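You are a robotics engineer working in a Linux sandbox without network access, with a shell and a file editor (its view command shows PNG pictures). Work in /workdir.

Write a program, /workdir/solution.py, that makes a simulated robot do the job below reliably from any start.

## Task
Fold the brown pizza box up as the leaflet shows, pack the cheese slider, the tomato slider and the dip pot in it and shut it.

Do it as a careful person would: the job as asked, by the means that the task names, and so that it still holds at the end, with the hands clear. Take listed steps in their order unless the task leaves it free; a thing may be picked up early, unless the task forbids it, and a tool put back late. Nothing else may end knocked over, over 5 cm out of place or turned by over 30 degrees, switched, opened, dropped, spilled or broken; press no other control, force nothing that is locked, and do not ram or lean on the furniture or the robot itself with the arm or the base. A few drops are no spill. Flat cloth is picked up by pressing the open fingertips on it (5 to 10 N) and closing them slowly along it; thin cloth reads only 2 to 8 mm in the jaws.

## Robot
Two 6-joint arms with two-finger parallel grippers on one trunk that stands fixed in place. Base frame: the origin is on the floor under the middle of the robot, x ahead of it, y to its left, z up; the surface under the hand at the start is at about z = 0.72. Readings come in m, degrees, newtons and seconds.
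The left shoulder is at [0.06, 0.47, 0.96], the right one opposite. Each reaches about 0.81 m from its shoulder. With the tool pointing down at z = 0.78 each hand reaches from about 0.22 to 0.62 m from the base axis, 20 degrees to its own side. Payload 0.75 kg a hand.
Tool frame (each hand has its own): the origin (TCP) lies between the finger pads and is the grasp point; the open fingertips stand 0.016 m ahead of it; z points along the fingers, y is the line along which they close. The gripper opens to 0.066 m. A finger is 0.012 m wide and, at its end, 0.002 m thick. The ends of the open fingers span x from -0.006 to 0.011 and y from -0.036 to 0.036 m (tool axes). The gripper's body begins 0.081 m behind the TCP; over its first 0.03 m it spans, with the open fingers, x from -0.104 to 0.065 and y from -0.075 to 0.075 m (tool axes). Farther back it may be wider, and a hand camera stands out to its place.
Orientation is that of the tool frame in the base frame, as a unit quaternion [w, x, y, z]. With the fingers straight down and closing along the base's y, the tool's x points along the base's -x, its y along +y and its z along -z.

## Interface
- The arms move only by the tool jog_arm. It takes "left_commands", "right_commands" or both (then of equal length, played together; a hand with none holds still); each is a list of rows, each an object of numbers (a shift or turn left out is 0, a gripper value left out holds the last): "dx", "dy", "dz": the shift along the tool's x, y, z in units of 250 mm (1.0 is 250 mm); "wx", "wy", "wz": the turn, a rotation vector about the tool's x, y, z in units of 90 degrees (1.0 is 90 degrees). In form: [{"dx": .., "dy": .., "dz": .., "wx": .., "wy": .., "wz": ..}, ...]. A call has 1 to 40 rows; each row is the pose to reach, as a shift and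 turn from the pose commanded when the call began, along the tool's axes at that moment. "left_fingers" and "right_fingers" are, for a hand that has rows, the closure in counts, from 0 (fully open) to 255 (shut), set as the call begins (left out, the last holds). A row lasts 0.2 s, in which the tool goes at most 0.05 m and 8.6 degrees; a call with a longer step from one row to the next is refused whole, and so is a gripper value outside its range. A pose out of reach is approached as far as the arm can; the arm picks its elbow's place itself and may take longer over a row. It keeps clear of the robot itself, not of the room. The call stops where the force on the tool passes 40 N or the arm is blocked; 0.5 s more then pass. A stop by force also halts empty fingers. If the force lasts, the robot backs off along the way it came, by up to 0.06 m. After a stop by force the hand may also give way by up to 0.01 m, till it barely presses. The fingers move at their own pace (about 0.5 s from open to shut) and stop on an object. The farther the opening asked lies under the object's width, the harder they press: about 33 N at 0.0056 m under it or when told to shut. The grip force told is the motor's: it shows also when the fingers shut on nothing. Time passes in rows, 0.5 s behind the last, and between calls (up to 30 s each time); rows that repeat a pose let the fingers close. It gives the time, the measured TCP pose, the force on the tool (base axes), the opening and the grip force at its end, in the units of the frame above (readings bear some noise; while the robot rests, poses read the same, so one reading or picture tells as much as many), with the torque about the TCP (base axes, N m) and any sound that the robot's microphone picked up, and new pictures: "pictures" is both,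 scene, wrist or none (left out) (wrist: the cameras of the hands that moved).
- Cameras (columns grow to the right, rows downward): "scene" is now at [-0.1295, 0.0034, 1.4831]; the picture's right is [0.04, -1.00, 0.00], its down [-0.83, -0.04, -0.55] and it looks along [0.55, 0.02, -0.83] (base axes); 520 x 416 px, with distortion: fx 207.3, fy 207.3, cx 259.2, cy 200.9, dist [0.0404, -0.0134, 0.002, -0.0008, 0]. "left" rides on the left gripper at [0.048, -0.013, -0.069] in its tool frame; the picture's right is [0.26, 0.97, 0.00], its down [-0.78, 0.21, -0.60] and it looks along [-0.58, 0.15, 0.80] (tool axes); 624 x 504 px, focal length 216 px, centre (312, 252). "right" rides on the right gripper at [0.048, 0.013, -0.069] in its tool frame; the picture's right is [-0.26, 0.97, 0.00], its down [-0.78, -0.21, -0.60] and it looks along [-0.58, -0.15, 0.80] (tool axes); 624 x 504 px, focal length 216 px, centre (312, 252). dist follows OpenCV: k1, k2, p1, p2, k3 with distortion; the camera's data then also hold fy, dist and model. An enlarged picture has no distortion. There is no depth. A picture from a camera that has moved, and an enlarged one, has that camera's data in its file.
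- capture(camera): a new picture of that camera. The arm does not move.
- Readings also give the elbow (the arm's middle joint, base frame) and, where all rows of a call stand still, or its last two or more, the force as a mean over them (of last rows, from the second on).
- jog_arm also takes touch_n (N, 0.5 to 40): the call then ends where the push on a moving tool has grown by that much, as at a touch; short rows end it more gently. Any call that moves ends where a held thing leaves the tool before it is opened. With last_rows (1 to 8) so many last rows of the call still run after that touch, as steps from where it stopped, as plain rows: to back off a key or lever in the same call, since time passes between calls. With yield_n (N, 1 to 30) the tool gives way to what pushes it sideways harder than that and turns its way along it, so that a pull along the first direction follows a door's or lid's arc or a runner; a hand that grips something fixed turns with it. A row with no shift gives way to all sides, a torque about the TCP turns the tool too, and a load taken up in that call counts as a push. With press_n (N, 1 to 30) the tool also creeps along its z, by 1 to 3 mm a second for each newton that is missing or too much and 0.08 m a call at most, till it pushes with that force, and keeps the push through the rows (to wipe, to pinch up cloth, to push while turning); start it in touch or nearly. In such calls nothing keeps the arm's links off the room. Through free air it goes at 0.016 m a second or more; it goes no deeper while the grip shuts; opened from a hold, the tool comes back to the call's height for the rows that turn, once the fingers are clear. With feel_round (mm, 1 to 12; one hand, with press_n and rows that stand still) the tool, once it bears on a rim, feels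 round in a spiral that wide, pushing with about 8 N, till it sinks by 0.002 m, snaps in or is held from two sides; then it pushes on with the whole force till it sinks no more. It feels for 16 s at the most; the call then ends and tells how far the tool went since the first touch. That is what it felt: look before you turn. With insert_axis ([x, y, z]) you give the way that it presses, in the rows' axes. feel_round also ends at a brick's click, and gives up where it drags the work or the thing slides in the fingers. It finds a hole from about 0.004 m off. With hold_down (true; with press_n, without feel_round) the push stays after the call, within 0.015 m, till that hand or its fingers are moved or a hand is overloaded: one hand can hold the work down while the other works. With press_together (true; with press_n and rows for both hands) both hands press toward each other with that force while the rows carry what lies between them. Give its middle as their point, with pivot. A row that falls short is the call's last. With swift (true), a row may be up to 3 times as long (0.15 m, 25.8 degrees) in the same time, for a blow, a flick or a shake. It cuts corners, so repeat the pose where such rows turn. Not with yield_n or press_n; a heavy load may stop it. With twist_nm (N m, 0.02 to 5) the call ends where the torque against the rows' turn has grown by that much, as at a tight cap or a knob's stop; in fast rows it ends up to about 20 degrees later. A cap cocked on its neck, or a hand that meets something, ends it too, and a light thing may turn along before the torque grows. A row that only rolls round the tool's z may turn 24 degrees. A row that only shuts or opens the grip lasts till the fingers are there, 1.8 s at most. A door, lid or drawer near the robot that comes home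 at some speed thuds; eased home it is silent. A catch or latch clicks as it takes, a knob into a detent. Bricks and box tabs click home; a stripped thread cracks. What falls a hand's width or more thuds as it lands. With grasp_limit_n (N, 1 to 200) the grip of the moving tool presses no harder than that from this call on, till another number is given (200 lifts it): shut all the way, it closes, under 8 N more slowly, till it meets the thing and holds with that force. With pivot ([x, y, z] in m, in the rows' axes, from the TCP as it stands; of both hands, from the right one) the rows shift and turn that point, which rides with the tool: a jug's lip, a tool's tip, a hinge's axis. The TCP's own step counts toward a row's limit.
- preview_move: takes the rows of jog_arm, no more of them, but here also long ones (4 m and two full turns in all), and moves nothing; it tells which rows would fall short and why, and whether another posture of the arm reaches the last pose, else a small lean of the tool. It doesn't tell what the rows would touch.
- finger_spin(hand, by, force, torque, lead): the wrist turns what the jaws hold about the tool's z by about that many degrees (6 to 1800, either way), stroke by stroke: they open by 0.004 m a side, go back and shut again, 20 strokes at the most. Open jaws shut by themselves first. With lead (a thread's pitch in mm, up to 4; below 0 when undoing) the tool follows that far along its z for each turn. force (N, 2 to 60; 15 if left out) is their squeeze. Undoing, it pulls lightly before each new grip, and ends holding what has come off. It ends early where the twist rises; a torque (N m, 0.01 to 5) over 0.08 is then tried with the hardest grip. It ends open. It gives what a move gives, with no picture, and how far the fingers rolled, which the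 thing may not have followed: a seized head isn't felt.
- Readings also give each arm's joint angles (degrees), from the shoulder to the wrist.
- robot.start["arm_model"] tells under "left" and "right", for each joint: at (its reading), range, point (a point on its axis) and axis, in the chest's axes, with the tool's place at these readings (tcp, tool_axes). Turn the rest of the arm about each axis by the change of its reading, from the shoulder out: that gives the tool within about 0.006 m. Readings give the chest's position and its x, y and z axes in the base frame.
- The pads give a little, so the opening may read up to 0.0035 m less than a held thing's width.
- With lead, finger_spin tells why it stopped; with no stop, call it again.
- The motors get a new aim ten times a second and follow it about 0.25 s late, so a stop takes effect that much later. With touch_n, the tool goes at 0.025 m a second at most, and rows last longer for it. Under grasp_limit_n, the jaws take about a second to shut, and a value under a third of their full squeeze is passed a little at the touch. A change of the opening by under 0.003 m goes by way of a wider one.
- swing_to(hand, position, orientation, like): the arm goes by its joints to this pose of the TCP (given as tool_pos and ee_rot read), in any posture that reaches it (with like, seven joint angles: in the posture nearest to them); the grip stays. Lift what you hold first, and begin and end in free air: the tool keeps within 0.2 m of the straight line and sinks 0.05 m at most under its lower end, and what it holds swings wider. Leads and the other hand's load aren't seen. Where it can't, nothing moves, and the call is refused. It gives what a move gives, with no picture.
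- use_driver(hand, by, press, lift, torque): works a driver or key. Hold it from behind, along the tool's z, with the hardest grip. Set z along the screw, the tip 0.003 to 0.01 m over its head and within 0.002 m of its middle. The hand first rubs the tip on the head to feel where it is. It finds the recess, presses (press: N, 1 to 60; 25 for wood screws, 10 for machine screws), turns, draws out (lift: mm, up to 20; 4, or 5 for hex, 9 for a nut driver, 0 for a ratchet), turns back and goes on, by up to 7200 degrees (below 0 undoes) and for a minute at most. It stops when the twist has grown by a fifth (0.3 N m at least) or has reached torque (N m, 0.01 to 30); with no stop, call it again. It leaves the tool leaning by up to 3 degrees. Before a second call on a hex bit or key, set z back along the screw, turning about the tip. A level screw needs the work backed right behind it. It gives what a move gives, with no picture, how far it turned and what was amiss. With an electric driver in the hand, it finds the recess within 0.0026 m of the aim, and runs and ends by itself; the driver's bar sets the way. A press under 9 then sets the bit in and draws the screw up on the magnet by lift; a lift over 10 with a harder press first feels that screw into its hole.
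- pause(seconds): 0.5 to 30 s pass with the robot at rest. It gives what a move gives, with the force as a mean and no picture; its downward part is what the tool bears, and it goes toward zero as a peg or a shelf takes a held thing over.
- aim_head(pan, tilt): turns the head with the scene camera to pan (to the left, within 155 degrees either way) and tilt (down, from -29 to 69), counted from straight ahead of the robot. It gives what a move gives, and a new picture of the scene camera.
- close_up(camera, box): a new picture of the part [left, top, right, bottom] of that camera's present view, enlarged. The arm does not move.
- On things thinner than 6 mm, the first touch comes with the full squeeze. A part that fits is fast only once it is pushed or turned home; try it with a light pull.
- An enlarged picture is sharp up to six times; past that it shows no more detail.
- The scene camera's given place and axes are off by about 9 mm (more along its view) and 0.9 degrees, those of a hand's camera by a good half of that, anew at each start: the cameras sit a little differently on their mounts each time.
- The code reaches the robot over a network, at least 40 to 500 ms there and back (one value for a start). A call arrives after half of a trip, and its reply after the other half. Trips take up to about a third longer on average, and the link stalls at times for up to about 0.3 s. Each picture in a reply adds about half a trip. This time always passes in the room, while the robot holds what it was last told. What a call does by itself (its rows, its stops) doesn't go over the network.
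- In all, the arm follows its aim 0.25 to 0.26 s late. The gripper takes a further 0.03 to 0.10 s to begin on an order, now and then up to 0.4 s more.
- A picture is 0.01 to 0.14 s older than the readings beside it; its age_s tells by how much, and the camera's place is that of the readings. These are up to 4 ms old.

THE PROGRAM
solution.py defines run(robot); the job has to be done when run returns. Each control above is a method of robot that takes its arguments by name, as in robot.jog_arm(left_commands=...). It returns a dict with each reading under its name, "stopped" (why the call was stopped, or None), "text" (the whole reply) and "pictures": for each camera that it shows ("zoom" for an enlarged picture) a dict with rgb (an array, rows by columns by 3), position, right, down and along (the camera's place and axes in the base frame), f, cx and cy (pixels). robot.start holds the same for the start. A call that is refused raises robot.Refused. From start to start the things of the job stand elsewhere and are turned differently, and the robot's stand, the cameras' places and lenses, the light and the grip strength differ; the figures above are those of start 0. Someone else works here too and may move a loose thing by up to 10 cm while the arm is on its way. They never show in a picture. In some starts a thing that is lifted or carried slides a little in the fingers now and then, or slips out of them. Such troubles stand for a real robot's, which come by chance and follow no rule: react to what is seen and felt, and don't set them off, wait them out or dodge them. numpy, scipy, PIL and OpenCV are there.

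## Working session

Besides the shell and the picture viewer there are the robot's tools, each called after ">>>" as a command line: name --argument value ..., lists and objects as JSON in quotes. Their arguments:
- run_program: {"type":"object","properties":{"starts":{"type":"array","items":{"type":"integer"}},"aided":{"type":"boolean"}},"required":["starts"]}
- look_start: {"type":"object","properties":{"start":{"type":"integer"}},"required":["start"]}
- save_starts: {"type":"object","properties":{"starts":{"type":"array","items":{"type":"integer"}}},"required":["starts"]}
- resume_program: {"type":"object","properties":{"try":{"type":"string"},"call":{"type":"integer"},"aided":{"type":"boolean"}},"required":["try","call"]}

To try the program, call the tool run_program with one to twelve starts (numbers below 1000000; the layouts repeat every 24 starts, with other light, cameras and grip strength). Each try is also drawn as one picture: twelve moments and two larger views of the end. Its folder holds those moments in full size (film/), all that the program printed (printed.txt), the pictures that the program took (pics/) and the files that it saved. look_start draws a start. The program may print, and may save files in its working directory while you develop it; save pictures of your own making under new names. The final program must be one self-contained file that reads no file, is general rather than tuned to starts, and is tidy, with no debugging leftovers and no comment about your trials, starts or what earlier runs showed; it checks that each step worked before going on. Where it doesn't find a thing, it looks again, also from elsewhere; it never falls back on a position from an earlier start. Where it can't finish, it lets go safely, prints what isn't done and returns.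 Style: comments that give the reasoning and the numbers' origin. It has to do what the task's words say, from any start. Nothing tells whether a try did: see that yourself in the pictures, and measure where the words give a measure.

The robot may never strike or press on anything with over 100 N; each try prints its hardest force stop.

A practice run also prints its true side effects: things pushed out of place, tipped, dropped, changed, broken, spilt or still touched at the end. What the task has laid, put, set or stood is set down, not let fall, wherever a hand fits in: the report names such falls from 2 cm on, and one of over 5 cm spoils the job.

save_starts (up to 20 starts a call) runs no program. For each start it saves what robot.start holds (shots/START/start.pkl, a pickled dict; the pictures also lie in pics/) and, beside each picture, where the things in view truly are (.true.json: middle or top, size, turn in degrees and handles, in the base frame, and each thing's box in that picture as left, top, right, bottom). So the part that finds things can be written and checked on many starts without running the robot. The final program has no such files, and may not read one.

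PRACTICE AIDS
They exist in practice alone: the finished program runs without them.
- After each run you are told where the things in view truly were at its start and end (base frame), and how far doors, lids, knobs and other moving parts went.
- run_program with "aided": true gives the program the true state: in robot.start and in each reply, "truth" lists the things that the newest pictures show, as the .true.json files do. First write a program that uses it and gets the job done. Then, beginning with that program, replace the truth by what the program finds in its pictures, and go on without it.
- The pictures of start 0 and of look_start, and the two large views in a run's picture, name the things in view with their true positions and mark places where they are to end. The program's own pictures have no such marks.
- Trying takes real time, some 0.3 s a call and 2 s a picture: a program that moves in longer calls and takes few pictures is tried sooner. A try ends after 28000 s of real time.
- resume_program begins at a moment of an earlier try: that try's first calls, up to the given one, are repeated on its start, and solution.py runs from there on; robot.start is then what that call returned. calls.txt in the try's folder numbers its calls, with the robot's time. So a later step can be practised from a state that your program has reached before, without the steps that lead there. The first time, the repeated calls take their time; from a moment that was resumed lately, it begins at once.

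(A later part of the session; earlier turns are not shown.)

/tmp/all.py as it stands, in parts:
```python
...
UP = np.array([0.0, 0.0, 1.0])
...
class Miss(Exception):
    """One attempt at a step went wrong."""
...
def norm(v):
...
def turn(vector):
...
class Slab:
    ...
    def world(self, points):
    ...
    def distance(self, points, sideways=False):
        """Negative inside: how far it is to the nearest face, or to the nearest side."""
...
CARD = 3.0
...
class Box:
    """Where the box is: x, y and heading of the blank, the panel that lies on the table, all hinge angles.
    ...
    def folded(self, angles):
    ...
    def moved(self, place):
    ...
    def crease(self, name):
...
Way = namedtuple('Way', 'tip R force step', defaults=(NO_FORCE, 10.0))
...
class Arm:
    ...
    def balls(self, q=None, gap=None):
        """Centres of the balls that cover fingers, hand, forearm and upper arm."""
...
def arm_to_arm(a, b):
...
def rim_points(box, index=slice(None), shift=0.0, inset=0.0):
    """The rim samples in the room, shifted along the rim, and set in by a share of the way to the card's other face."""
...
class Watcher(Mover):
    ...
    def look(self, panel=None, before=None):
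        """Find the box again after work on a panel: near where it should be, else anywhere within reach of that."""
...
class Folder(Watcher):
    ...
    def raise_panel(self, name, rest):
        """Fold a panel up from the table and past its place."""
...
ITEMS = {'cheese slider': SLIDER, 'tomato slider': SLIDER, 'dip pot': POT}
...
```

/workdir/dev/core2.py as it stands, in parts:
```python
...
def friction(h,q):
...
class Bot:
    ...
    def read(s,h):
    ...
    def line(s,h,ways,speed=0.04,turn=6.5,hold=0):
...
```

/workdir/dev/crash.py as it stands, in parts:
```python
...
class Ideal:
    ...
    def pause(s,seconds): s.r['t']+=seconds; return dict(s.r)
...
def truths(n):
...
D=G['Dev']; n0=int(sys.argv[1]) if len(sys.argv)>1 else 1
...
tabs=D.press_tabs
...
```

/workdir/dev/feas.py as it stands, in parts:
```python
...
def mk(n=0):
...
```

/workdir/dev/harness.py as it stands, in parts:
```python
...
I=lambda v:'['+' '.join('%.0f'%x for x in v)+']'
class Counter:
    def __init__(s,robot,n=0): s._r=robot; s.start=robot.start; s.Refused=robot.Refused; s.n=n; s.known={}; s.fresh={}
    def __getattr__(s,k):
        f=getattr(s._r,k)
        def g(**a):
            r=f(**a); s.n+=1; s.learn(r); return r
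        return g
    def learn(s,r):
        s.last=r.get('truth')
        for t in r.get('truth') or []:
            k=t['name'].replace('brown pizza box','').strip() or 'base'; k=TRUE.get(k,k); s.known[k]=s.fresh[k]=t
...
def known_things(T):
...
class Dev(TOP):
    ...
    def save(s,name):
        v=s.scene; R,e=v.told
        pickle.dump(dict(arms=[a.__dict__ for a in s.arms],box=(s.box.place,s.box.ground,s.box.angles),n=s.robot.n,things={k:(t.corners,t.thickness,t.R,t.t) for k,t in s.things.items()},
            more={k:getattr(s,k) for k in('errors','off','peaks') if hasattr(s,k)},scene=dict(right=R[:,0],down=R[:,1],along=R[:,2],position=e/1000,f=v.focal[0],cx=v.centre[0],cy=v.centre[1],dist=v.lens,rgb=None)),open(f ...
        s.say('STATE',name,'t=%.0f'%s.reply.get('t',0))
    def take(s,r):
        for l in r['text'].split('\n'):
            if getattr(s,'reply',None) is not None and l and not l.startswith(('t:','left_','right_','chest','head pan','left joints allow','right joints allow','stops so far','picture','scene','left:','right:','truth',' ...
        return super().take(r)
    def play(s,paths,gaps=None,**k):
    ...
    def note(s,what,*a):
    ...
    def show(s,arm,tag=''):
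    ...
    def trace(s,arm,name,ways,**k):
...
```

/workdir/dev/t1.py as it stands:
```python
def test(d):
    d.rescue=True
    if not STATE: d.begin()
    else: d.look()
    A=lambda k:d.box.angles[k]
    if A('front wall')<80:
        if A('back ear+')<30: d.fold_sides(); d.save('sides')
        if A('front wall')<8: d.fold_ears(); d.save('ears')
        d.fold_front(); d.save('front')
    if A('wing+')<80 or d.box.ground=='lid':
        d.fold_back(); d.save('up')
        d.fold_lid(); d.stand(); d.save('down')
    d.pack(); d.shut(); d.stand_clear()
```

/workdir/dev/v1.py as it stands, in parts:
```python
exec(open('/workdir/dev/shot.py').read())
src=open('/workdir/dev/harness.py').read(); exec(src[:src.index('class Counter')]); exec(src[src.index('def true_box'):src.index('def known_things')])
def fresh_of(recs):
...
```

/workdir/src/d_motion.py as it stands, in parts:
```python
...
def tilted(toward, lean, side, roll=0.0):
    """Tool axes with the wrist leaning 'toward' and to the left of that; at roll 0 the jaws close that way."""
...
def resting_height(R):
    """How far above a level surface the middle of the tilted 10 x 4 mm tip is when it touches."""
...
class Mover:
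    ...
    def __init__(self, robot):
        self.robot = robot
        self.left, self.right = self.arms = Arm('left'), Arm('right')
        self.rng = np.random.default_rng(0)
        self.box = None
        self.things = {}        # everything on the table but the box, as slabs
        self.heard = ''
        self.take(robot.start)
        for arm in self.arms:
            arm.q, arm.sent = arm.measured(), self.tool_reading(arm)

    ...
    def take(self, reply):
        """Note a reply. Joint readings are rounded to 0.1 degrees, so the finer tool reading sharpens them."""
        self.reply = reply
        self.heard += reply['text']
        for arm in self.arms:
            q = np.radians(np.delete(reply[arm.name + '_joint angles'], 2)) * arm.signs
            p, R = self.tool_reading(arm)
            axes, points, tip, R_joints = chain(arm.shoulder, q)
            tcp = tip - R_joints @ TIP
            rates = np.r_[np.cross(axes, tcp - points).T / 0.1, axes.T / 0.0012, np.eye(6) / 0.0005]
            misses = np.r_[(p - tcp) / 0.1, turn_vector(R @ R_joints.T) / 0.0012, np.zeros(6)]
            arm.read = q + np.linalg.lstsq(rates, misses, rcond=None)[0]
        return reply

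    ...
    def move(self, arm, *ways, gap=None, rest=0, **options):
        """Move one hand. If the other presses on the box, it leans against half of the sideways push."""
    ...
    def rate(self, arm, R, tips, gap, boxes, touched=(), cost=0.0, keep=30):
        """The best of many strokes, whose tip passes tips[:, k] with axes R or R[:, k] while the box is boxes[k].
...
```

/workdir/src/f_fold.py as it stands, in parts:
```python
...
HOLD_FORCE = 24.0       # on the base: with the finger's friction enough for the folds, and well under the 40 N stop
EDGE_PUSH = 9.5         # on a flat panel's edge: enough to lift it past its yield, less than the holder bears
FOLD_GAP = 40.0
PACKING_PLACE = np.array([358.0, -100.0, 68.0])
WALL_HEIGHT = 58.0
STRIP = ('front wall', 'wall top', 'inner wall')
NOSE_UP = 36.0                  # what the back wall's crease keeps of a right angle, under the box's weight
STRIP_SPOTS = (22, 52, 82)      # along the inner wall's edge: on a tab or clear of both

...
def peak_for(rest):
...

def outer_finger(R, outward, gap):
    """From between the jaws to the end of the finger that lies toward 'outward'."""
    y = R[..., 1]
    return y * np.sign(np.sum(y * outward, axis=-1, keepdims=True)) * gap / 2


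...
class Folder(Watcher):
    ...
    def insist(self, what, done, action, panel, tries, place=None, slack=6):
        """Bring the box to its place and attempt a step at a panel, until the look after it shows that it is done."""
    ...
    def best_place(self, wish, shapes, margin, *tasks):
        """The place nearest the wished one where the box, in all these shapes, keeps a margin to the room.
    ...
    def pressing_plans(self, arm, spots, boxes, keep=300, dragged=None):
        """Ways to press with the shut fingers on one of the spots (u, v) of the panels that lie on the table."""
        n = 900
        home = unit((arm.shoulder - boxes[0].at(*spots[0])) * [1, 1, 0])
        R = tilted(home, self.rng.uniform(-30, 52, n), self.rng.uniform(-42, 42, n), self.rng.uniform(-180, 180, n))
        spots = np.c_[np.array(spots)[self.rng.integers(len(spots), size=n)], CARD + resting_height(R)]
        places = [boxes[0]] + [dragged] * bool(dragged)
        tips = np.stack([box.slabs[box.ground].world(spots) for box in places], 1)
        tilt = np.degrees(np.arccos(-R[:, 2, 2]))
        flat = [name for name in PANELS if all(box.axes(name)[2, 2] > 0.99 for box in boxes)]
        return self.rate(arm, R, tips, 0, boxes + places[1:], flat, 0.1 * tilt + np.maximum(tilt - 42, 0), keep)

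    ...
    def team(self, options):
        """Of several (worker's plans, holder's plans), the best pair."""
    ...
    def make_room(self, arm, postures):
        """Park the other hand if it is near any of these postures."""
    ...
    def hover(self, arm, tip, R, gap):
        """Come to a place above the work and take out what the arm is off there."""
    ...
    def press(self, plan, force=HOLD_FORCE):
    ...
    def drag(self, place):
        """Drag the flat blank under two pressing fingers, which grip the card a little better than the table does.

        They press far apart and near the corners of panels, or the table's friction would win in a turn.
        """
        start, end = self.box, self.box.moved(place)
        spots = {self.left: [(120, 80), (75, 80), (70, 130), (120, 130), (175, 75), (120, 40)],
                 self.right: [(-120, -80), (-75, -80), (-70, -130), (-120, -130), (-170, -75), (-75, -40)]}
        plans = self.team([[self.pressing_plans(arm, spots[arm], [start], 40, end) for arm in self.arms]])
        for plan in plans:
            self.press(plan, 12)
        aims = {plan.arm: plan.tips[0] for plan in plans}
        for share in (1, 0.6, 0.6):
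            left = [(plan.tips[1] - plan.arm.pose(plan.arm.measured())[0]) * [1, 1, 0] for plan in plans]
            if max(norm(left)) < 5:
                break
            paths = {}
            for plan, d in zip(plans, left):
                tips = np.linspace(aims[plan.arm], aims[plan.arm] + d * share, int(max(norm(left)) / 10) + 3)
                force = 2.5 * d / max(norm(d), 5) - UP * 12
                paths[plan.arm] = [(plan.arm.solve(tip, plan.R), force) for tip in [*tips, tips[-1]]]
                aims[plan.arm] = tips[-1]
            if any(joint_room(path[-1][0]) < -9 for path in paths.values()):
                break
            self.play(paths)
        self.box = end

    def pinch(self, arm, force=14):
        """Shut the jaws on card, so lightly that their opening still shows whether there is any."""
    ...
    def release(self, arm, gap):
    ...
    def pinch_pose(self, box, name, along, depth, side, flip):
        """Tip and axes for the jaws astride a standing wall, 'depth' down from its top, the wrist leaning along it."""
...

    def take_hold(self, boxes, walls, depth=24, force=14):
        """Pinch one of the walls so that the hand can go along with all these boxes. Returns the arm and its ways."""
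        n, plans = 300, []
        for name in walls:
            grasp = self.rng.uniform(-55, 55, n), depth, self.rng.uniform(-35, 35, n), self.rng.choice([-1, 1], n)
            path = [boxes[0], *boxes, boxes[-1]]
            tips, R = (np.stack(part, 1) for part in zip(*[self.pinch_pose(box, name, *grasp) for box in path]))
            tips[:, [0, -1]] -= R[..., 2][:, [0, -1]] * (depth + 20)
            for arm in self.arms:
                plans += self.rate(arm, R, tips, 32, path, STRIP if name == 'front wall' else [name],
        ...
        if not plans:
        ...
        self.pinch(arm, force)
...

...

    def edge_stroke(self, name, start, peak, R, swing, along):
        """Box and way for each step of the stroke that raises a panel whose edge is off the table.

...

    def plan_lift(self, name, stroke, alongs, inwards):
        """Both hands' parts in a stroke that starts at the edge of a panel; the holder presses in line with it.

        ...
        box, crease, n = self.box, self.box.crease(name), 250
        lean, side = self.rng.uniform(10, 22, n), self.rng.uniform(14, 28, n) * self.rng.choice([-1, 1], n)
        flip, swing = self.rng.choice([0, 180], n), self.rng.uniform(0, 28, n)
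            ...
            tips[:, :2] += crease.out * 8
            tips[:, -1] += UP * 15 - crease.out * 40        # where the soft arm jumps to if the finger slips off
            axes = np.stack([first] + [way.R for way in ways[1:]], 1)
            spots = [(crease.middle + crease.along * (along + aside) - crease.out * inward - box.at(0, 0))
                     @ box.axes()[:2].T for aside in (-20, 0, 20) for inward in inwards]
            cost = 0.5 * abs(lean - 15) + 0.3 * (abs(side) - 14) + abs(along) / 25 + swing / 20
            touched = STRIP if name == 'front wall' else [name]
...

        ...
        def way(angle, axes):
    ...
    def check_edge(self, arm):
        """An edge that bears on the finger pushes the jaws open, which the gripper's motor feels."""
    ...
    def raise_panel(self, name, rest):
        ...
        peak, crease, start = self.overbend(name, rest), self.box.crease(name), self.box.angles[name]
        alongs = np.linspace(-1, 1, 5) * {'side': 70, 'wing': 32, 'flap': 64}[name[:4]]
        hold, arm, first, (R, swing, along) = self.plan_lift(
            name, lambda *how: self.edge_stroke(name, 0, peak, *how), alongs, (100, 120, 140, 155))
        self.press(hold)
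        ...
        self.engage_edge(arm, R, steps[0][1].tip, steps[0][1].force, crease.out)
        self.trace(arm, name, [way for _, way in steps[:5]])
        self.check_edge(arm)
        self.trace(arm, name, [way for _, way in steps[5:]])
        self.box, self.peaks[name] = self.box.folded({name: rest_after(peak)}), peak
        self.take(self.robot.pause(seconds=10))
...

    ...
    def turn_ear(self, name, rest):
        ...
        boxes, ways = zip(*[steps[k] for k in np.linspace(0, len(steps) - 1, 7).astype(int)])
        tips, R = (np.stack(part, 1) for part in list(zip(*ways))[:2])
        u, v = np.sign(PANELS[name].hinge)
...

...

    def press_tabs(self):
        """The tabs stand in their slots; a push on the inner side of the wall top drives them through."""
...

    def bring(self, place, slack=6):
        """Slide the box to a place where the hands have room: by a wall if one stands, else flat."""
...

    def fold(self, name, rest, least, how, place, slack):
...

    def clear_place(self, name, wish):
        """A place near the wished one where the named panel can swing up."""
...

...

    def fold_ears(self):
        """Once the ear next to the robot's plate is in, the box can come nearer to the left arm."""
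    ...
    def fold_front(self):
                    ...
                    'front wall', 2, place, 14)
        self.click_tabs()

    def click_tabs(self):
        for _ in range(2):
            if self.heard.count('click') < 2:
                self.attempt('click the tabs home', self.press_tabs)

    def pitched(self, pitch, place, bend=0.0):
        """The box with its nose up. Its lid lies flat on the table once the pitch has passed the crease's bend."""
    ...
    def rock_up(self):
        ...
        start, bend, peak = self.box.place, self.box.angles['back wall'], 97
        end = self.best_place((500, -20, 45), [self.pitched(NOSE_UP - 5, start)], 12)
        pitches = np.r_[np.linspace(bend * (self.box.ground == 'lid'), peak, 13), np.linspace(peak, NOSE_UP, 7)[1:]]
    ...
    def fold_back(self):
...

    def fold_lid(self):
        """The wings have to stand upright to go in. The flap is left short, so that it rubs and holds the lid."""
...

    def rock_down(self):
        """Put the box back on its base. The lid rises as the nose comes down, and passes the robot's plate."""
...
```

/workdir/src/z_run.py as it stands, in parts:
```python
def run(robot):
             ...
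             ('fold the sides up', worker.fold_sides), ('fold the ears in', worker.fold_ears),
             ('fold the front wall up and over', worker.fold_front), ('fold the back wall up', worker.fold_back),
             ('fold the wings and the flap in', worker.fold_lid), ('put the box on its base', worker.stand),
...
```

```bash
cd /workdir; cp -r src /tmp/src_052; python3 - <<'E'
import re
p='src/f_fold.py'; s=open(p).read()
def rep(a,b,cnt=1):
    global s
    assert s.count(a)==cnt,(a,s.count(a)); s=s.replace(a,b)
# holding
a=s.index("    def take_hold("); b=s.index("    def edge_stroke(")
s=s[:a]+'''    def holding_plans(self, arm, boxes, name, depth):
        """Ways to come down astride a standing wall, go along with all these boxes and leave it again."""
        n, path = 300, [boxes[0], *boxes, boxes[-1]]
        along, side = self.rng.uniform(-1, 1, n) * SPREAD[name[:4]], self.rng.uniform(-35, 35, n)
        flip = self.rng.choice([-1, 1], n)
        tips, R = stacked([self.pinch_pose(box, name, along, depth, side, flip) for box in path])
        tips[:, [0, -1]] -= R[..., 2][:, [0, -1]] * (depth + 20)
        return self.rate(arm, R, tips, 32, path, STRIP if name == 'front wall' else [name],
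                         abs(along) / 20 + abs(side) / 8)

    def grab(self, plan, force):
        """Pinch a wall as planned. Returns the ways from there on."""
        ways = [Way(*pose) for pose in zip(plan.tips, plan.R)]
        self.make_room(plan.arm, plan.q)
        self.hover(plan.arm, *ways[0][:2], 32)
        self.move(plan.arm, ways[1])
        self.pinch(plan.arm, force)
        return ways[1:]

    def take_hold(self, boxes, walls, depth=24, force=14):
        """Pinch one of the walls with the hand that goes best along with the boxes. Returns the arm and its ways."""
        plans = [plan for name in walls for arm in self.arms for plan in self.holding_plans(arm, boxes, name, depth)]
        if not plans:
            raise Miss('no hand can get hold of the box')
        plan = max(plans, key=lambda plan: plan.score)
        self.note('hold', round(plan.score), plan.arm.name)
        return plan.arm, self.grab(plan, force)

    def shift(self, place, walls):
        """Pinch one of the standing walls and slide the box along the table."""
        arm, (start, end, away) = self.take_hold([self.box, self.box.moved(place)], walls)
        self.move(arm, *[way._replace(tip=way.tip + UP * 3) for way in (start, end)], end, rest=1)
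        self.box = self.box.moved(place)
        self.release(arm, 32)
        self.move(arm, away)

'''+s[b:]
rep('''def outer_finger(''','''def stacked(ways):
    """Tips and axes of many strokes, from a list of their steps."""
    return np.stack([way[0] for way in ways], 1), np.stack([way[1] for way in ways], 1)


def outer_finger(''')
s=s.replace("tips, R = (np.stack(part, 1) for part in list(zip(*ways))[:2])","tips, R = stacked(ways)")
rep("STRIP_SPOTS = (22","SPREAD = {'side': 70, 'fron': 55, 'wing': 32, 'flap': 64}      # how far from its middle a panel's edge is worked at\nSTRIP_SPOTS = (22")
rep("{'side': 70, 'wing': 32, 'flap': 64}[name[:4]]","SPREAD[name[:4]]")
# tabs
a=s.index("    def press_tabs("); b=s.index("    def bring(")
s=s[:a]+'''    def push_tabs(self):
        """A hard squeeze at the wall's foot brings the tabs over their slots; under a light one they can be pushed in.

        The jaws lean in a little, so that they bear on the foot of the inner wall and not on its top.
        """
        upright = self.box.folded({'front wall': self.rng.uniform(91, 93)})
        arm, (way, away) = self.take_hold([upright], ['front wall'], 44.5, 200)
        for push in (0, 10, 18):
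            self.move(arm, Way(way.tip - UP * push / 8, way.R, -UP * push), gap=0, rest=4, grasp_limit_n=10)
            self.show(arm, 'tabs')
        self.move(arm, way)
        self.release(arm, 32)
        self.move(arm, away)

'''+s[b:]
a=s.index("        self.click_tabs()\n\n    def click_tabs"); b=s.index("    def pitched(")
s=s[:a]+"        self.insist('click the tabs home', lambda: self.clicks >= 2, self.push_tabs, 'front wall', 6)\n\n"+s[b:]
rep("        self.click_tabs()\n","")
# lift
rep("EDGE_PUSH = 9.5 ","EDGE_PUSH = 12.5")
rep("self.rng.uniform(14, 28, n) * self","self.rng.uniform(17, 28, n) * self")
rep("0.3 * (abs(side) - 14)","0.3 * (abs(side) - 17)")
rep("""        self.trace(arm, name, [way for _, way in steps[:5]])
        self.check_edge(arm)
""","""        self.trace(arm, name, [way for _, way in steps[:5]])
        if start < 30:
            self.check_edge(arm)
""")
# places
a=s.index("    def clear_place("); b=s.index("    def fold_ears(")
s=s[:a]+'''    def clear_place(self, name, wish, arm):
        """A place near the wished one where the named panel can swing up, and that arm can work at it."""
        works = []
        for along, side in itertools.product(np.array([-1, 0, 1]) * SPREAD[name[:4]], (-18.0, 18.0)):
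            steps = self.edge_stroke(name, 0, 145, tilted(self.box.crease(name).out, 13.0, side), 15, along)
            tips, R = (np.array(part) for part in zip(*[way[:2] for _, way in steps[::11]]))
            works.append((arm, FOLD_GAP, tips, R))
        return self.best_place(wish, [self.box.folded({name: angle}) for angle in (0, 45, 60, 85)], 8, works)

    def fold_sides(self):
        for name, wish, arm, slack in (('side-', (311, -191, 45), self.right, 16),
                                       ('side+', (345, -215, 42), self.left, 6)):
            self.fold(name, 85, 82, self.raise_panel, self.clear_place(name, wish, arm), slack)

'''+s[b:]
a=s.index("    def fold_lid("); b=s.index("    def rock_down(")
s=s[:a]+'''    def start_flap(self, name, rest):
        """The right wrist is too straight at the flap to lift its edge by friction.

        So that hand holds the flap down instead, while the left one raises the lid by its wing.
        """
        angles = np.r_[np.linspace(0, peak_for(rest), 5), np.linspace(rest, 0, 3)]
        boxes = [Box(self.box.place, name, self.box.angles | {name: angle}) for angle in angles]
        spots = [(u, v) for u in (-336, -344) for v in (-45, -25, -5, 15)]
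        work, hold = self.team([(self.holding_plans(self.left, boxes, 'wing+', 24),
                                 self.pressing_plans(self.right, spots, boxes[:5:2]))])
        self.press(hold, 20)
        arm, ways = work.arm, self.grab(work, 14)
        self.trace(arm, (name, 'lid', 'back wall', 'wing+'), ways[:5])
        self.box = self.box.folded({name: rest})
        self.take(self.robot.pause(seconds=3))
        self.move(arm, ways[3], ways[5])
        self.move(hold.arm, Way(hold.tips[0], hold.R), Way(hold.tips[0] + UP * 35 - hold.R[:, 2] * 20, hold.R))
        self.trace(arm, (name, 'lid', 'back wall', 'wing+'), ways[6:-1])
        self.release(arm, 32)
        self.move(arm, ways[-1])

    def fold_lid(self):
        """The wings have to stand upright to go in. The flap is left short, so that it rubs and holds the lid."""
        for name, wish, arm in (('wing-', (495, -10, 45), self.right), ('wing+', (520, -20, 38), self.left)):
            self.fold(name, 83, 81, self.raise_panel, self.clear_place(name, wish, arm), 14)
            self.save(name)
        place = self.clear_place('flap', (505, -5, 45), self.right)
        self.fold('flap', 25, 13, self.start_flap, place, 14)
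        self.fold('flap', 62, 55, self.raise_panel, place, 14)

'''+s[b:]
# drag
rep('''        They press far apart and near the corners of panels, or the table's friction would win in a turn.
        """''','''        They press far apart and near the corners of panels, or the table's friction would win in a turn;
        for the same reason the finger that goes less far presses less.
        """''')
rep('''        for plan in plans:
            self.press(plan, 12)
''','''        travels = [norm(plan.tips[1] - plan.tips[0]) for plan in plans]
        loads = {plan.arm: 5 + 9 * travel / max(travels) for plan, travel in zip(plans, travels)}
        for plan in plans:
            self.press(plan, loads[plan.arm])
''')
rep("- UP * 12\n                paths","- UP * loads[plan.arm]\n                paths")
rep('''        spots = np.c_[np.array(spots)[self.rng.integers(len(spots), size=n)], CARD + resting_height(R)]
        places = [boxes[0]] + [dragged] * bool(dragged)
''','''        choice = self.rng.integers(len(spots), size=n)
        spots = np.c_[np.array(spots)[choice], CARD + resting_height(R)]
        places = [boxes[0]] + [dragged] * bool(dragged)
''')
rep('''        return self.rate(arm, R, tips, 0, boxes + places[1:], flat, 0.1 * tilt + np.maximum(tilt - 42, 0), keep)''',
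'''        cost = 0.1 * tilt + np.maximum(tilt - 42, 0) + 2 * choice * bool(dragged)
        return self.rate(arm, R, tips, 0, boxes + places[1:], flat, cost, keep)''')
rep('''{self.left: [(120, 80), (75, 80), (70, 130), (120, 130), (175, 75), (120, 40)],
                 self.right: [(-120, -80), (-75, -80), (-70, -130), (-120, -130), (-170, -75), (-75, -40)]}''','''{self.left: [(120, 130), (120, 80), (70, 130), (75, 80), (175, 75), (120, 40)],
                 self.right: [(-120, -130), (-70, -130), (-120, -80), (-75, -80), (-170, -75), (-75, -40)]}''')
open(p,'w').write(s)
p='src/d_motion.py'; s=open(p).read()
rep("self.heard = ''","self.clicks = 0")
rep("self.heard += reply['text']","self.clicks += sum(line.count('click') for line in re.findall(r'^heard:.*', reply['text'], re.M))")
open(p,'w').write(s)
p='src/g_pack.py'; s=open(p).read()
s=s.replace("tips, R = (np.stack(part, 1) for part in list(zip(*ways))[:2])","tips, R = stacked(ways)")
open(p,'w').write(s)
p='dev/harness.py'; s=open(p).read()
rep("        return super().take(r)","        if r.get('t',0)>CAP: raise RuntimeError('cap')\n        return super().take(r)")
rep("class Counter:","CAP=1950\nclass Counter:")
rep("('errors','off','peaks')","('errors','off','peaks','clicks')")
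open(p,'w').write(s)
E
grep -h "heard" runs/052_*/log.txt | cut -d' ' -f2- | sort | uniq -c; cat dev/load.py dev/crash.py | cut -c1-220
```

```text
      3 | heard: click, click
import glob,pickle,json,sys,time
_src=''.join(open(f).read() for f in sorted(glob.glob('/workdir/src/[a-y]_*.py')))
open('/tmp/all.py','w').write(_src); exec(compile(_src,'/tmp/all.py','exec'))
np.set_printoptions(precision=1,suppress=True,linewidth=170)
from PIL import Image
class Still:
    def __init__(s,n): s.start=pickle.load(open(f'/workdir/shots/{n}/start.pkl','rb'))
def truths(n):
    T={}
    for f in glob.glob(f'/workdir/shots/{n}/pics/*.true.json'):
        for t in json.load(open(f))['things']: T.setdefault(t['name'],t)
    if 'order tray' not in T:
        d=np.array(T['tomato slider']['centre'])-T['dip pot']['centre']; T['order tray']=dict(centre=T['cheese slider']['centre'],yaw=np.degrees(np.arctan2(d[1],d[0]))-90)
    return T
# runs solution.py against an ideal kinematic robot, to catch crashes before a remote run
import sys,os,pickle,copy
src=open('/workdir/solution.py').read(); G={}; exec(compile(src,'/workdir/solution.py','exec'),G); globals().update(G)
os.makedirs('/tmp/dry',exist_ok=True); os.chdir('/tmp/dry')
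class Ideal:
    Refused=RuntimeError
    def __init__(s):
        s.start=pickle.load(open('/workdir/shots/%s/start.pkl'%(sys.argv[1] if len(sys.argv)>1 else 1),'rb')); s.start['t']=float(bool(STATE)); s.r=dict(s.start,text='',truth=[]); s.arms={h:Arm(h) for h in('left','right'
        for k,h in enumerate(s.arms):
            w,x,y,z=s.r[h+'_ee_rot']; s.put(h,*(STATE[0]['arms'][k]['sent'] if STATE else (np.array(s.r[h+'_tool_pos'])*1000,Rotation.from_quat([x,y,z,w]).as_matrix())))
    def put(s,h,p,R):
        s.pose[h]=p,R; a=s.arms[h]; q=a.solve(p+R@TIP,R)
        if not np.isfinite(q).all(): print('command out of reach',h); return
        s.r[h+'_tool_pos']=list(p/1000); s.r[h+'_ee_rot']=list(np.roll(Rotation.from_matrix(R).as_quat(),1)); s.r[h+'_joint angles']=list(np.insert(np.degrees(q*a.signs),2,0))
    def jog_arm(s,**k):
        for h in s.arms:
            if h+'_commands' in k:
                c=k[h+'_commands'][-1]; p,R=s.pose[h]; s.put(h,p+R@[c['dx'],c['dy'],c['dz']]*250,R@turn(np.array([c['wx'],c['wy'],c['wz']])*np.pi/2))
            if h+'_fingers' in k: s.r[h+'_finger_gap']=np.interp(k[h+'_fingers'],[0,80,160,255],[.066,.045,.024,.002])
        s.r['t']+=0.9+0.2*max(len(k.get(h+'_commands',[])) for h in s.arms); return dict(s.r)
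    def pause(s,seconds): s.r['t']+=seconds; return dict(s.r)
    def aim_head(s,**k): return dict(s.r)
    def capture(s,camera): return dict(s.r)
    def close_up(s,camera,box): return dict(s.r,pictures={'zoom':s.start['pictures']['scene']})
import json,glob
def truths(n):
    T={}
    for f in glob.glob(f'/workdir/shots/{n}/pics/*.true.json'):
        for t in json.load(open(f))['things']: T.setdefault(t['name'],t)
    return T
D=G['Dev']; n0=int(sys.argv[1]) if len(sys.argv)>1 else 1
D.locate=lambda s,views,box,panel,reach:(box.folded({n:a+12*(n[:4]=='wing' and 70<a<86) for n,a in box.angles.items()}),0.9)
fit0=D.fit; D.fit=lambda s,views,box,*a,**k:(box,s.errors,0.9)
G['find_leaflet']=lambda *a:known_things(truths(n0))['leaflet']; G['slide_box']=lambda v,b,*a:b
def survey(s):
    if 'dip pot' not in s.things: s.things.update(known_things(truths(n0)))
D.survey=survey; D.spot=lambda s,arm,name:s.things[name].t
tabs=D.press_tabs
def press_tabs(s): tabs(s); s.heard+='click'
D.press_tabs=press_tabs
G['Dev'].check_edge=G['Dev'].check_held=lambda *a:None
G['run'](Ideal()); L=open('log.txt').read().split('\n'); print('\n'.join(l[:200] for l in L[-int(os.environ.get('N',12)):]))
```

```bash
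cd /workdir; export OMP_NUM_THREADS=1; cat > /tmp/fe.py <<'E'
exec(open('/workdir/dev/feas.py').read())
class Stop(Exception): pass
class G(F):
    def press(s,*a): raise Stop
    def grab(s,*a): raise Stop
    def note(s,w,*a): s.noted=a
I=lambda v:'['+' '.join('%.0f'%x for x in v)+']'
def sc(f,act):
    try: act()
    except Stop:
        a=f.noted
        return '%.0f/%.0f/%.0f'%(a[1].score,a[2].score,a[0]-a[1].score-a[2].score) if len(a)==3 else '%s%s'%a
    except Miss as m: return 'NONE'
W={'front wall':90,'wall top':80,'inner wall':100,'back wall':33,'side+':89,'side-':89,'front ear+':90,'front ear-':90,'back ear+':90,'back ear-':90}
for n in map(int,sys.argv[2:]):
    f=mk(n); f.__class__=G; o=[]
    if 's' in sys.argv[1]:
        f.box=Box((313,-195,46)); p=f.clear_place('side-',(311,-191,45),f.right); f.box=Box(p); o+=['S-',I(p),sc(f,lambda:f.raise_panel('side-',85))]
        f.box=f.box.folded({'side-':87}); p=f.clear_place('side+',(345,-215,42),f.left); f.box=f.box.moved(p); o+=['S+',I(p),sc(f,lambda:f.raise_panel('side+',85))]
        d={k:round(s.distance(np.concatenate([rim_points(f.box.folded({'side+':a})) for a in(0,45,60)]),True).min()) for k,s in f.things.items()}; o+=[d['tray'],min(d[k] for k in ITEMS),d['leaflet']]
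    if 'l' in sys.argv[1]:
        f.box=Box((497,-19,45),'lid',W)
        for name,wish,arm in (('wing-',(495,-10,45),f.right),('wing+',(520,-20,38),f.left)):
            p=f.clear_place(name,wish,arm); f.box=f.box.moved(p); o+=[name,I(p),sc(f,lambda:f.raise_panel(name,83))]; f.box=f.box.folded({name:89})
        o+=['stay',sc(f,lambda:f.start_flap('flap',25))]
        p=f.clear_place('flap',(505,-5,45),f.right); f.box=f.box.moved(p); o+=['F',I(p),sc(f,lambda:f.start_flap('flap',25))]; f.box=f.box.folded({'flap':25}); o+=[sc(f,lambda:f.raise_panel('flap',62))]
    print(n,*o,flush=True)
E
(timeout 500 python3 /tmp/fe.py sl 0 1 7 9 > /tmp/o1 &  timeout 500 python3 /tmp/fe.py sl 11 17 20 3 > /tmp/o2; wait); cat /tmp/o1 /tmp/o2
```

```text
0 S- [311 -191 45] 30/25/30 S+ [367 -215 42] 21/30/30 15 46 45 wing- [495 -10 45] 30/25/30 wing+ [520 -20 38] 14/29/30 stay NONE F [516 -4 46] NONE 23/13/30
1 S- [311 -191 45] 14/27/30 S+ [368 -223 42] 19/29/30 6 29 8 wing- [495 -10 45] 23/26/30 wing+ [520 -20 38] 14/30/30 stay NONE F [516 -4 46] NONE 23/13/30
7 S- [311 -191 45] 27/26/30 S+ [368 -231 42] 18/30/30 -4 31 17 wing- [495 -10 45] 29/26/30 wing+ [520 -20 38] 18/27/29 stay NONE F [516 -4 46] NONE 23/13/30
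9 S- [311 -191 45] 30/25/30 S+ [367 -229 45] 18/30/30 10 47 34 wing- [495 -10 45] 30/26/30 wing+ [520 -20 38] 14/29/30 stay NONE F [516 -4 46] NONE 23/13/30
11 S- [311 -191 45] 24/26/30 S+ [368 -221 43] 20/31/30 -5 38 8 wing- [495 -10 45] 28/26/30 wing+ [520 -20 38] 14/30/30 stay NONE F [516 -4 46] NONE 23/13/30
17 S- [311 -191 45] 30/25/30 S+ [367 -215 42] 21/30/30 37 63 74 wing- [495 -10 45] 29/26/30 wing+ [520 -20 38] 14/29/30 stay NONE F [516 -4 46] NONE 23/13/30
20 S- [311 -191 45] 29/25/30 S+ [367 -227 46] 19/30/30 7 33 23 wing- [495 -10 45] 30/25/30 wing+ [520 -20 38] 14/30/30 stay NONE F [516 -4 46] NONE 23/13/30
3 S- [311 -191 45] 24/26/30 S+ [367 -215 42] 21/30/30 164 191 14 wing- [495 -10 45] 27/26/30 wing+ [520 -20 38] 14/29/30 stay NONE F [516 -4 46] NONE 23/13/30
```

```bash
cd /workdir; export OMP_NUM_THREADS=1; cat > /tmp/fe2.py <<'E'
exec(open('/tmp/fe.py').read().split("for n in map")[0])
f=mk(0); f.__class__=G
for place in((516,-4,46),(520,-20,38)):
  f.box=Box(place,'lid',W|{'wing-':89,'wing+':89})
  for rest in(25,16):
    angles = np.r_[np.linspace(0, peak_for(rest), 5), np.linspace(rest, 0, 3)]
    boxes = [Box(f.box.place, 'flap', f.box.angles | {'flap': angle}) for angle in angles]
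    P=f.holding_plans(f.left,boxes,'wing+',24); spots = [(u, v) for u in (-336, -344) for v in (-45, -25, -5, 15)]
    H=f.pressing_plans(f.right, spots, boxes[:5:2]); print(place,rest,len(P),[round(p.score) for p in P[:3]],len(H),[round(p.score) for p in H[:3]])
    if P and H: print('apart',max(arm_to_arm(p.balls[:,None],h.balls).min() for p in P for h in H[:100]))
    if rest==25:
      for al,side,flip in itertools.product((-30,30),(-25.,25.),(1,-1)):
        tips,R=zip(*[f.pinch_pose(b,'wing+',al,24,side,flip) for b in boxes[:5:2]]); print(al,side,flip,why(f,f.left,tips,R,32,boxes[:5:2],['wing+']))
E
python3 /tmp/fe2.py
```

```text
(516, -4, 46) 25 0 [] 171 [26, 25, 25]
-30 -25.0 1 q[65, -26, 66, 84] side+#27:26 | unreach | unreach
-30 -25.0 -1 q[65, -26, 66, -95] side+#30:-8 | unreach | unreach
-30 25.0 1 unreach | unreach | unreach
-30 25.0 -1 unreach | unreach | unreach
30 -25.0 1 q[74, -24, 72, 75] wing+#27:32 | unreach | unreach
30 -25.0 -1 q[73, -24, 71, -104] side+#30:25 | unreach | unreach
30 25.0 1 unreach | unreach | unreach
30 25.0 -1 unreach | unreach | unreach
(516, -4, 46) 16 0 [] 254 [30, 29, 29]
(520, -20, 38) 25 0 [] 74 [22, 20, 20]
-30 -25.0 1 q[64, -27, 68, 93] side+#27:26 | q[72, 2, 90, 72] side+#27:26 | unreach
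-30 -25.0 -1 q[64, -27, 68, -86] side+#30:-8 | q[69, 2, 88, -107] side+#30:-8 | unreach
-30 25.0 1 unreach | unreach | unreach
-30 25.0 -1 unreach | unreach | unreach
30 -25.0 1 q[67, -26, 69, 86] wing+#26:32 | unreach | unreach
30 -25.0 -1 q[67, -26, 69, -93] side+#30:25 | unreach | unreach
30 25.0 1 unreach | unreach | unreach
30 25.0 -1 unreach | unreach | unreach
(520, -20, 38) 16 0 [] 156 [28, 25, 24]
```

```bash
cd /workdir; export OMP_NUM_THREADS=1; python3 - <<'E'
p='src/f_fold.py'; s=open(p).read()
def rep(a,b,cnt=1):
    global s
    assert s.count(a)==cnt,(a,s.count(a)); s=s.replace(a,b)
rep('''    def holding_plans(self, arm, boxes, name, depth):
        """Ways to come down astride a standing wall, go along with all these boxes and leave it again."""''','''    def holding_plans(self, arm, boxes, name, depth, swivel=False):
        """Ways to come down astride a standing wall, go along with all these boxes and leave it again.

        With 'swivel' the hand keeps its axes and lets the wall turn between the fingers.
        """''')
rep('''        tips[:, [0, -1]] -= R[..., 2][:, [0, -1]] * (depth + 20)
        return self.rate(arm, R, tips, 32''','''        if swivel:
            R[:] = R[:, :1]
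        tips[:, [0, -1]] -= R[..., 2][:, [0, -1]] * (depth + 20)
        return self.rate(arm, R, tips, 32''')
rep("self.box.angles | {name: angle}) for angle in angles]","self.box.angles | {name: angle, 'wing+': 77}) for angle in angles]")
rep("boxes, 'wing+', 24),","boxes, 'wing+', 24, swivel=True),")
rep("self.fold('flap', 25, 13,","self.fold('flap', 17, 9,")
open(p,'w').write(s)
E
cat > /tmp/fe2.py <<'E'
exec(open('/tmp/fe.py').read().split("for n in map")[0])
f=mk(0); f.__class__=G
for place in((516,-4,46),(520,-20,38),(520,-10,42),(525,0,40),(515,10,45),(530,10,42),(505,0,45)):
  f.box=Box(place,'lid',W|{'wing-':89,'wing+':89}); o=[]
  for rest in(22,17,12): o+=[sc(f,lambda:f.start_flap('flap',rest))]
  f.box=f.box.folded({'flap':17}); o+=['|',sc(f,lambda:f.raise_panel('flap',62))]
  f.box=f.box.folded({'wing+':0,'flap':0}); o+=['| w+',sc(f,lambda:f.raise_panel('wing+',83))]
  f.box=f.box.folded({'wing-':0}); o+=['| w-',sc(f,lambda:f.raise_panel('wing-',83))]
  pts=np.concatenate([rim_points(f.box)]+[f.box.slabs['base'].world(np.array([(u,v,0) for u in range(-90,60,15) for v in range(-90,91,20)]))])
  M=np.array([[min(s.distance(pts,True).min() for k,s in th.items() if (k in ITEMS)==it) for it in(True,False)] for th in [known_things(truths(n)) for n in range(24)]])
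  print(place,*o,'items',I(np.sort(M[:,0])[:4]),'tray',I(np.sort(M[:,1])[:4]),flush=True)
E
python3 /tmp/fe2.py
```

```text
(516, -4, 46) -8/27/30 11/28/30 15/30/30 | 22/16/30 | w+ 14/30/30 | w- 30/26/30 items [4 7 9 10] tray [9 11 13 15]
(520, -20, 38) 1/26/30 13/29/30 15/29/30 | 3/2/30 | w+ 17/27/30 | w- 30/26/30 items [4 8 9 12] tray [11 12 14 15]
(520, -10, 42) -1/25/30 13/29/28 16/30/30 | -1/9/30 | w+ 13/30/30 | w- 31/26/30 items [3 6 6 11] tray [10 11 11 13]
(525, 0, 40) -1/26/30 15/30/28 21/30/30 | 24/2/30 | w+ 21/28/30 | w- 30/27/30 items [-8 2 4 4] tray [5 8 8 8]
(515, 10, 45) -4/27/30 12/30/30 15/30/30 | 14/17/30 | w+ 15/29/29 | w- 31/26/30 items [-5 3 4 5] tray [2 6 9 9]
(530, 10, 42) 12/28/30 15/28/30 24/30/30 | 18/17/30 | w+ 25/27/30 | w- 30/27/30 items [-13 -2 -2 -0] tray [0 2 2 3]
(505, 0, 45) -9/26/30 -3/29/30 13/29/30 | -6/17/30 | w+ 12/25/30 | w- 30/26/30 items [4 11 11 12] tray [9 11 15 17]
```

```bash
cd /workdir; export OMP_NUM_THREADS=1; python3 - <<'E'
p='src/f_fold.py'; s=open(p).read()
def rep(a,b,cnt=1):
    global s
    assert s.count(a)==cnt,(a,s.count(a)); s=s.replace(a,b)
rep("def plan_lift(self, name, stroke, alongs, inwards):","def plan_lift(self, name, stroke, alongs, inwards, off_line=20):")
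rep("for aside in (-20, 0, 20) for inward","for aside in (-off_line, 0, off_line) for inward")
rep("alongs, (100, 120, 140, 155))","alongs, (100, 120, 140, 155),\n            20 if start < 8 else 45)")
rep("        self.insist('click the tabs home'","\n    def click_tabs(self):\n        self.insist('click the tabs home'")
rep("end = self.best_place((500, -20, 45),","end = self.best_place(LID_PLACE,")
rep("PACKING_PLACE = np","LID_PLACE = np.array([515.0, -6.0, 45.5])\nPACKING_PLACE = np")
a=s.index("        for name, wish, arm in (('wing-'"); b=s.index("    def rock_down(")
s=s[:a]+'''        for name, arm in (('wing-', self.right), ('wing+', self.left)):
            self.fold(name, 83, 81, self.raise_panel, self.clear_place(name, LID_PLACE, arm), 14)
            self.save(name)
        place = self.clear_place('flap', LID_PLACE, self.right)
        self.fold('flap', 17, 9, self.start_flap, place, 8)
        self.fold('flap', 62, 55, self.raise_panel, place, 8)
        self.fold('wing+', 83, 79, self.raise_panel, place, 14)

'''+s[b:]
open(p,'w').write(s)
p='src/z_run.py'; s=open(p).read()
rep("('fold the back wall up', worker.fold_back),","('click the tabs home', worker.click_tabs),\n             ('fold the back wall up', worker.fold_back),")
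open(p,'w').write(s)
p='dev/t1.py'; s=open(p).read()
rep("        d.fold_back(); d.save('up')","        d.click_tabs(); d.save('tabs'); d.fold_back(); d.save('up')")
open(p,'w').write(s)
p='dev/crash.py'; s=open(p).read()
rep("""tabs=D.press_tabs
def press_tabs(s): tabs(s); s.heard+='click'
D.press_tabs=press_tabs""","""tabs=D.push_tabs
def push_tabs(s): tabs(s); s.clicks+=2
D.push_tabs=push_tabs""")
open(p,'w').write(s)
E
cat > dev/t6.py <<'E'
def test(d):
    d.rescue=True; d.look(); d.click_tabs(); d.save('tabs'); d.fold_back(); d.save('up')
    sf=d.start_flap
    def start_flap(*a):
        d.fine=1
        try: sf(*a)
        finally: d.fine=0
    d.start_flap=start_flap
    d.fold_lid(); d.save('flap')
E
python3 dev/mk.py dev/t6.py runs/052_start48/state_front.pkl; N=200 python3 dev/crash.py 0 | tail -45 | cut -c1-150
```

```text
resume call [290]
295    L [0.9] [ 316.3 -176.2   47.5] b FW=88 WT=85 F=-3 S+=90 FE+=91 BE+=88 S-=90 FE-=91 BE-=89 W-=5
295 hold 30 right
300   pinch r tip [87 -5 12] err [-1 0 -0] ff [0 0 0] F [-0 0 0] gap 2.0 grip 0.0
301   tabs r tip [87 -5 12] err [-1 0 -0] ff [0 0 0] F [-0 0 0] gap 2.0 grip 0.0
302   tabs r tip [79 -5 2] err [-9 0 -9] ff [0 0 -10] F [-0 0 0] gap 2.0 grip 0.0
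303   tabs r tip [73 -5 -5] err [-15 0 -15] ff [0 0 -18] F [-0 0 0] gap 2.0 grip 0.0
311    L [0.9] [ 316.3 -176.2   47.5] b FW=88 WT=85 F=-3 S+=90 FE+=91 BE+=88 S-=90 FE-=91 BE-=89 W-=5
311 STATE tabs t=29
311 hold 27 right
316   pinch r tip [88 13 27] err [-0 4 -0] ff [0 0 0] F [-0 0 0] gap 2.0 grip 0.0
318   ('back wall', 'lid', 'back ear+', 'side+', 'side-', 'front wall', 'inner wall') r tip [-136 7 180] err [1 -2 1] ff [0 0 0] F [-0 0 0] gap 2.0 gr
327    L [0.9, 0.9, 0.9, 0.9] [515.   -6.   45.5] l FW=88 WT=85 BW=36 F=-3 S+=90 FE+=91 BE+=88 S-=90 FE-=91 BE-=89 W-=5
327 STATE up t=75
327 team 85 apart 45: r 29 at [-216 -124] z [29 23] | l 26 at [-216 63] z [-11 -50]
335   lift r tip [-225 -54 18] err [-5 56 -9] ff [0 12 -5] F [-0 0 0] gap 40.0 grip 0.0
336   lift r tip [-225 -54 27] err [-4 56 -9] ff [0 12 -5] F [-0 0 0] gap 40.0 grip 0.0
341   wing- r tip [-217 -83 25] err [-1 27 5] ff [0 6 -1] F [-0 0 0] gap 40.0 grip 0.0
342   wing- r tip [-224 -27 19] err [-8 21 -7] ff [0 4 -6] F [-0 0 0] gap 40.0 grip 0.0
350    L [0.9] [515.   -6.   45.5] l FW=88 WT=85 BW=36 F=-3 S+=90 FE+=91 BE+=88 S-=90 FE-=91 BE-=89 W-=95
350 STATE wing- t=134
350 team 67 apart 39: l 10 at [-232 124] z [-29 -28] | r 26 at [-252 -8] z [43 32]
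358   lift l tip [-189 80 49] err [38 -30 20] ff [-0 -12 -5] F [-0 -0 -0] gap 40.0 grip 0.1
363   wing+ l tip [-213 90 41] err [19 -20 20] ff [-0 -6 -1] F [-0 -0 -0] gap 40.0 grip 0.1
364   wing+ l tip [-209 43 21] err [23 -6 -7] ff [0 -4 -6] F [-0 -0 -0] gap 40.0 grip 0.1
372    L [0.9] [515.   -6.   45.5] l FW=88 WT=85 BW=36 F=-3 S+=90 FE+=91 BE+=88 W+=95 S-=90 FE-=91 BE-=89 W-=95
372 STATE wing+ t=187
372 team 64 apart 74: l 7 at [-250 106] z [-18 -22] | r 27 at [-336 -25] z [27 37]
380   pinch l tip [-261 92 26] err [-3 -4 6] ff [0 0 0] F [-0 -0 -0] gap 2.0 grip 0.1
381    l tip [-261 92 26] err [-3 -4 6] ff [0 0 0] F [-0 -0 -0] gap 2.0 grip 0.1
382    l tip [-266 88 56] err [-4 -9 24] ff [0 0 0] F [-0 -0 -0] gap 2.0 grip 0.1
383    l tip [-272 88 66] err [-4 -9 24] ff [0 0 0] F [-0 -0 -0] gap 2.0 grip 0.1
384    l tip [-278 93 56] err [-2 -4 5] ff [0 0 0] F [-0 -0 -0] gap 2.0 grip 0.1
385    l tip [-288 93 63] err [-2 -4 6] ff [0 0 0] F [-0 -0 -0] gap 2.0 grip 0.1
389    l tip [-257 94 30] err [4 -3 0] ff [0 0 0] F [-0 -0 -0] gap 2.0 grip 0.1
390    l tip [-253 94 21] err [4 -2 0] ff [0 0 0] F [-0 -0 -0] gap 2.0 grip 0.1
398    L [0.9] [515.   -6.   45.5] l FW=88 WT=85 BW=36 F=17 S+=90 FE+=91 BE+=88 W+=95 S-=90 FE-=91 BE-=89 W-=95
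398 team 62 apart 46: r 17 at [-356 0] z [21 38] | l 14 at [-180 45] z [-4 -26]
406   flap r tip [-322 -4 33] err [12 -4 9] ff [4 -0 0] F [-0 0 0] gap 40.0 grip 0.0
407   flap r tip [-286 -6 43] err [3 -6 1] ff [5 0 -2] F [-0 0 0] gap 40.0 grip 0.0
415    L [0.9] [515.   -6.   45.5] l FW=88 WT=85 BW=36 F=62 S+=90 FE+=91 BE+=88 W+=95 S-=90 FE-=91 BE-=89 W-=95
415 STATE flap t=273
415 END t=273 cpu 17
```

```bash
cd /workdir; sed -i 's/tips\[:, -1\] += UP \* 15 - crease.out \* 40 /tips[:, -1] += UP * 15 - crease.out * 50 /' src/f_fold.py; python3 dev/mk.py dev/t6.py runs/052_start48/state_front.pkl
```

```text
resume call [290]
```

>>> resume_program --try "052_start48" --call 290 --aided true

```text
start 48: the program ran to its end; ended at 1543 s after 398 calls; force stops 0; side effects: none; picture: runs/055_start48/film.png
truly, at the start (base frame, m): brown pizza box middle [0.306, -0.246, 0.721], turned 142.0 degrees; cheese slider middle [0.562, -0.011, 0.745], turned 36.0 degrees; brown pizza box inside top [0.305, -0.247, 0.723], turned 142.0 degrees; tomato slider middle [0.51, 0.059, 0.745], turned 76.0 degrees; dip pot middle [0.615, -0.082, 0.738], turned 36.0 degrees; brown pizza box left side middle [0.404, -0.322, 0.721], turned to 0.0 degrees (shut 90.0, open 0.0); brown pizza box right front ear middle [0.282, -0.076, 0.721], turned to -0.0 degrees (shut 90.0, open 0.0); brown pizza box inner wall middle [0.418, -0.104, 0.721], turned to -0.0 degrees (shut 90.0, open 0.0); brown pizza box front wall middle [0.38, -0.152, 0.721], turned to -0.0 degrees (shut 90.0, open 0.0); brown pizza box left front ear middle [0.476, -0.23, 0.721], turned to -0.0 degrees (shut 90.0, open 0.0); brown pizza box wall top middle [0.399, -0.128, 0.721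], turned to -0.0 degrees (shut 90.0, open 0.0); brown pizza box back wall middle [0.232, -0.339, 0.721], turned to -0.0 degrees (shut 90.0, open 0.0); brown pizza box left back ear middle [0.331, -0.415, 0.721], turned to 0.0 degrees (shut 90.0, open 0.0); order tray middle [0.562, -0.011, 0.724], turned 36.0 degrees; brown pizza box right side middle [0.209, -0.169, 0.721], turned to 0.0 degrees (shut 90.0, open 0.0); pizza box leaflet middle [0.441, -0.536, 0.853], turned -138.0 degrees
truly, at the end (base frame, m): brown pizza box middle [0.506, -0.018, 0.766], turned 136.0 degrees; brown pizza box inside top [0.504, -0.02, 0.767], turned 136.0 degrees; tomato slider middle [0.51, 0.059, 0.745], turned 76.0 degrees; dip pot middle [0.615, -0.082, 0.738], turned 36.0 degrees; brown pizza box wall top middle [0.54, 0.017, 0.858], turned to 80.1 degrees (shut 90.0, open 0.0); brown pizza box right front ear middle [0.502, 0.074, 0.834], turned to 89.6 degrees (shut 90.0, open 0.0); brown pizza box inner wall middle [0.547, 0.024, 0.833], turned to 99.1 degrees (shut 90.0, open 0.0); brown pizza box front wall middle [0.552, 0.029, 0.836], turned to 89.6 degrees (shut 90.0, open 0.0); brown pizza box right side middle [0.427, 0.04, 0.791], turned to 89.4 degrees (shut 90.0, open 0.0); brown pizza box right back ear middle [0.394, -0.036, 0.747], turned to 89.8 degrees (shut 90.0, open 0.0); brown pizza box left lid wing middle [0.413, -0.243, 0.744], turned to 94.1 degrees (shut 90.0, open 0.0); brown pizza box left side middle [0.565, -0.096, 0.791], turned to 88.8 degrees (shut 90.0, open 0.0); brown pizza box lid flap middle [0.275, -0.255, 0.725], turned to 8.6 degrees (shut 90.0, open 0.0); brown pizza box lid middle [0.351, -0.177, 0.723], turned to -3.6 degrees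 (shut 90.0, open 0.0); brown pizza box right lid wing middle [0.279, -0.112, 0.744], turned to 77.3 degrees (shut 90.0, open 0.0); brown pizza box left back ear middle [0.491, -0.131, 0.747], turned to 89.7 degrees (shut 90.0, open 0.0)
truly, parts that move: brown pizza box left side turns from 90 (shut) to 0 (open) degrees: 0 at the start, 0 to 89.5 on the way, 88.8 at the end; brown pizza box right front ear turns from 90 (shut) to 0 (open) degrees: -0 at the start, -0 to 90 on the way, 89.6 at the end; brown pizza box inner wall turns from 90 (shut) to 0 (open) degrees: -0 at the start, -0 to 108.3 on the way, 99.1 at the end; brown pizza box front wall turns from 90 (shut) to 0 (open) degrees: -0 at the start, -0 to 90.4 on the way, 89.6 at the end; brown pizza box left front ear turns from 90 (shut) to 0 (open) degrees: -0 at the start, -0 to 90 on the way, 89.6 at the end; brown pizza box wall top turns from 90 (shut) to 0 (open) degrees: -0 at the start, -0 to 81 on the way, 80.1 at the end; brown pizza box back wall turns from 90 (shut) to 0 (open) degrees: -0 at the start, -0 to 90.5 on the way, 32.2 at the end; brown pizza box left back ear turns from 90 (shut) to 0 (open) degrees: 0 at the start, 0 to 90.1 on the way, 89.7 at the end
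Trouble on the way to fold the wing-: the edge slipped off the finger
```

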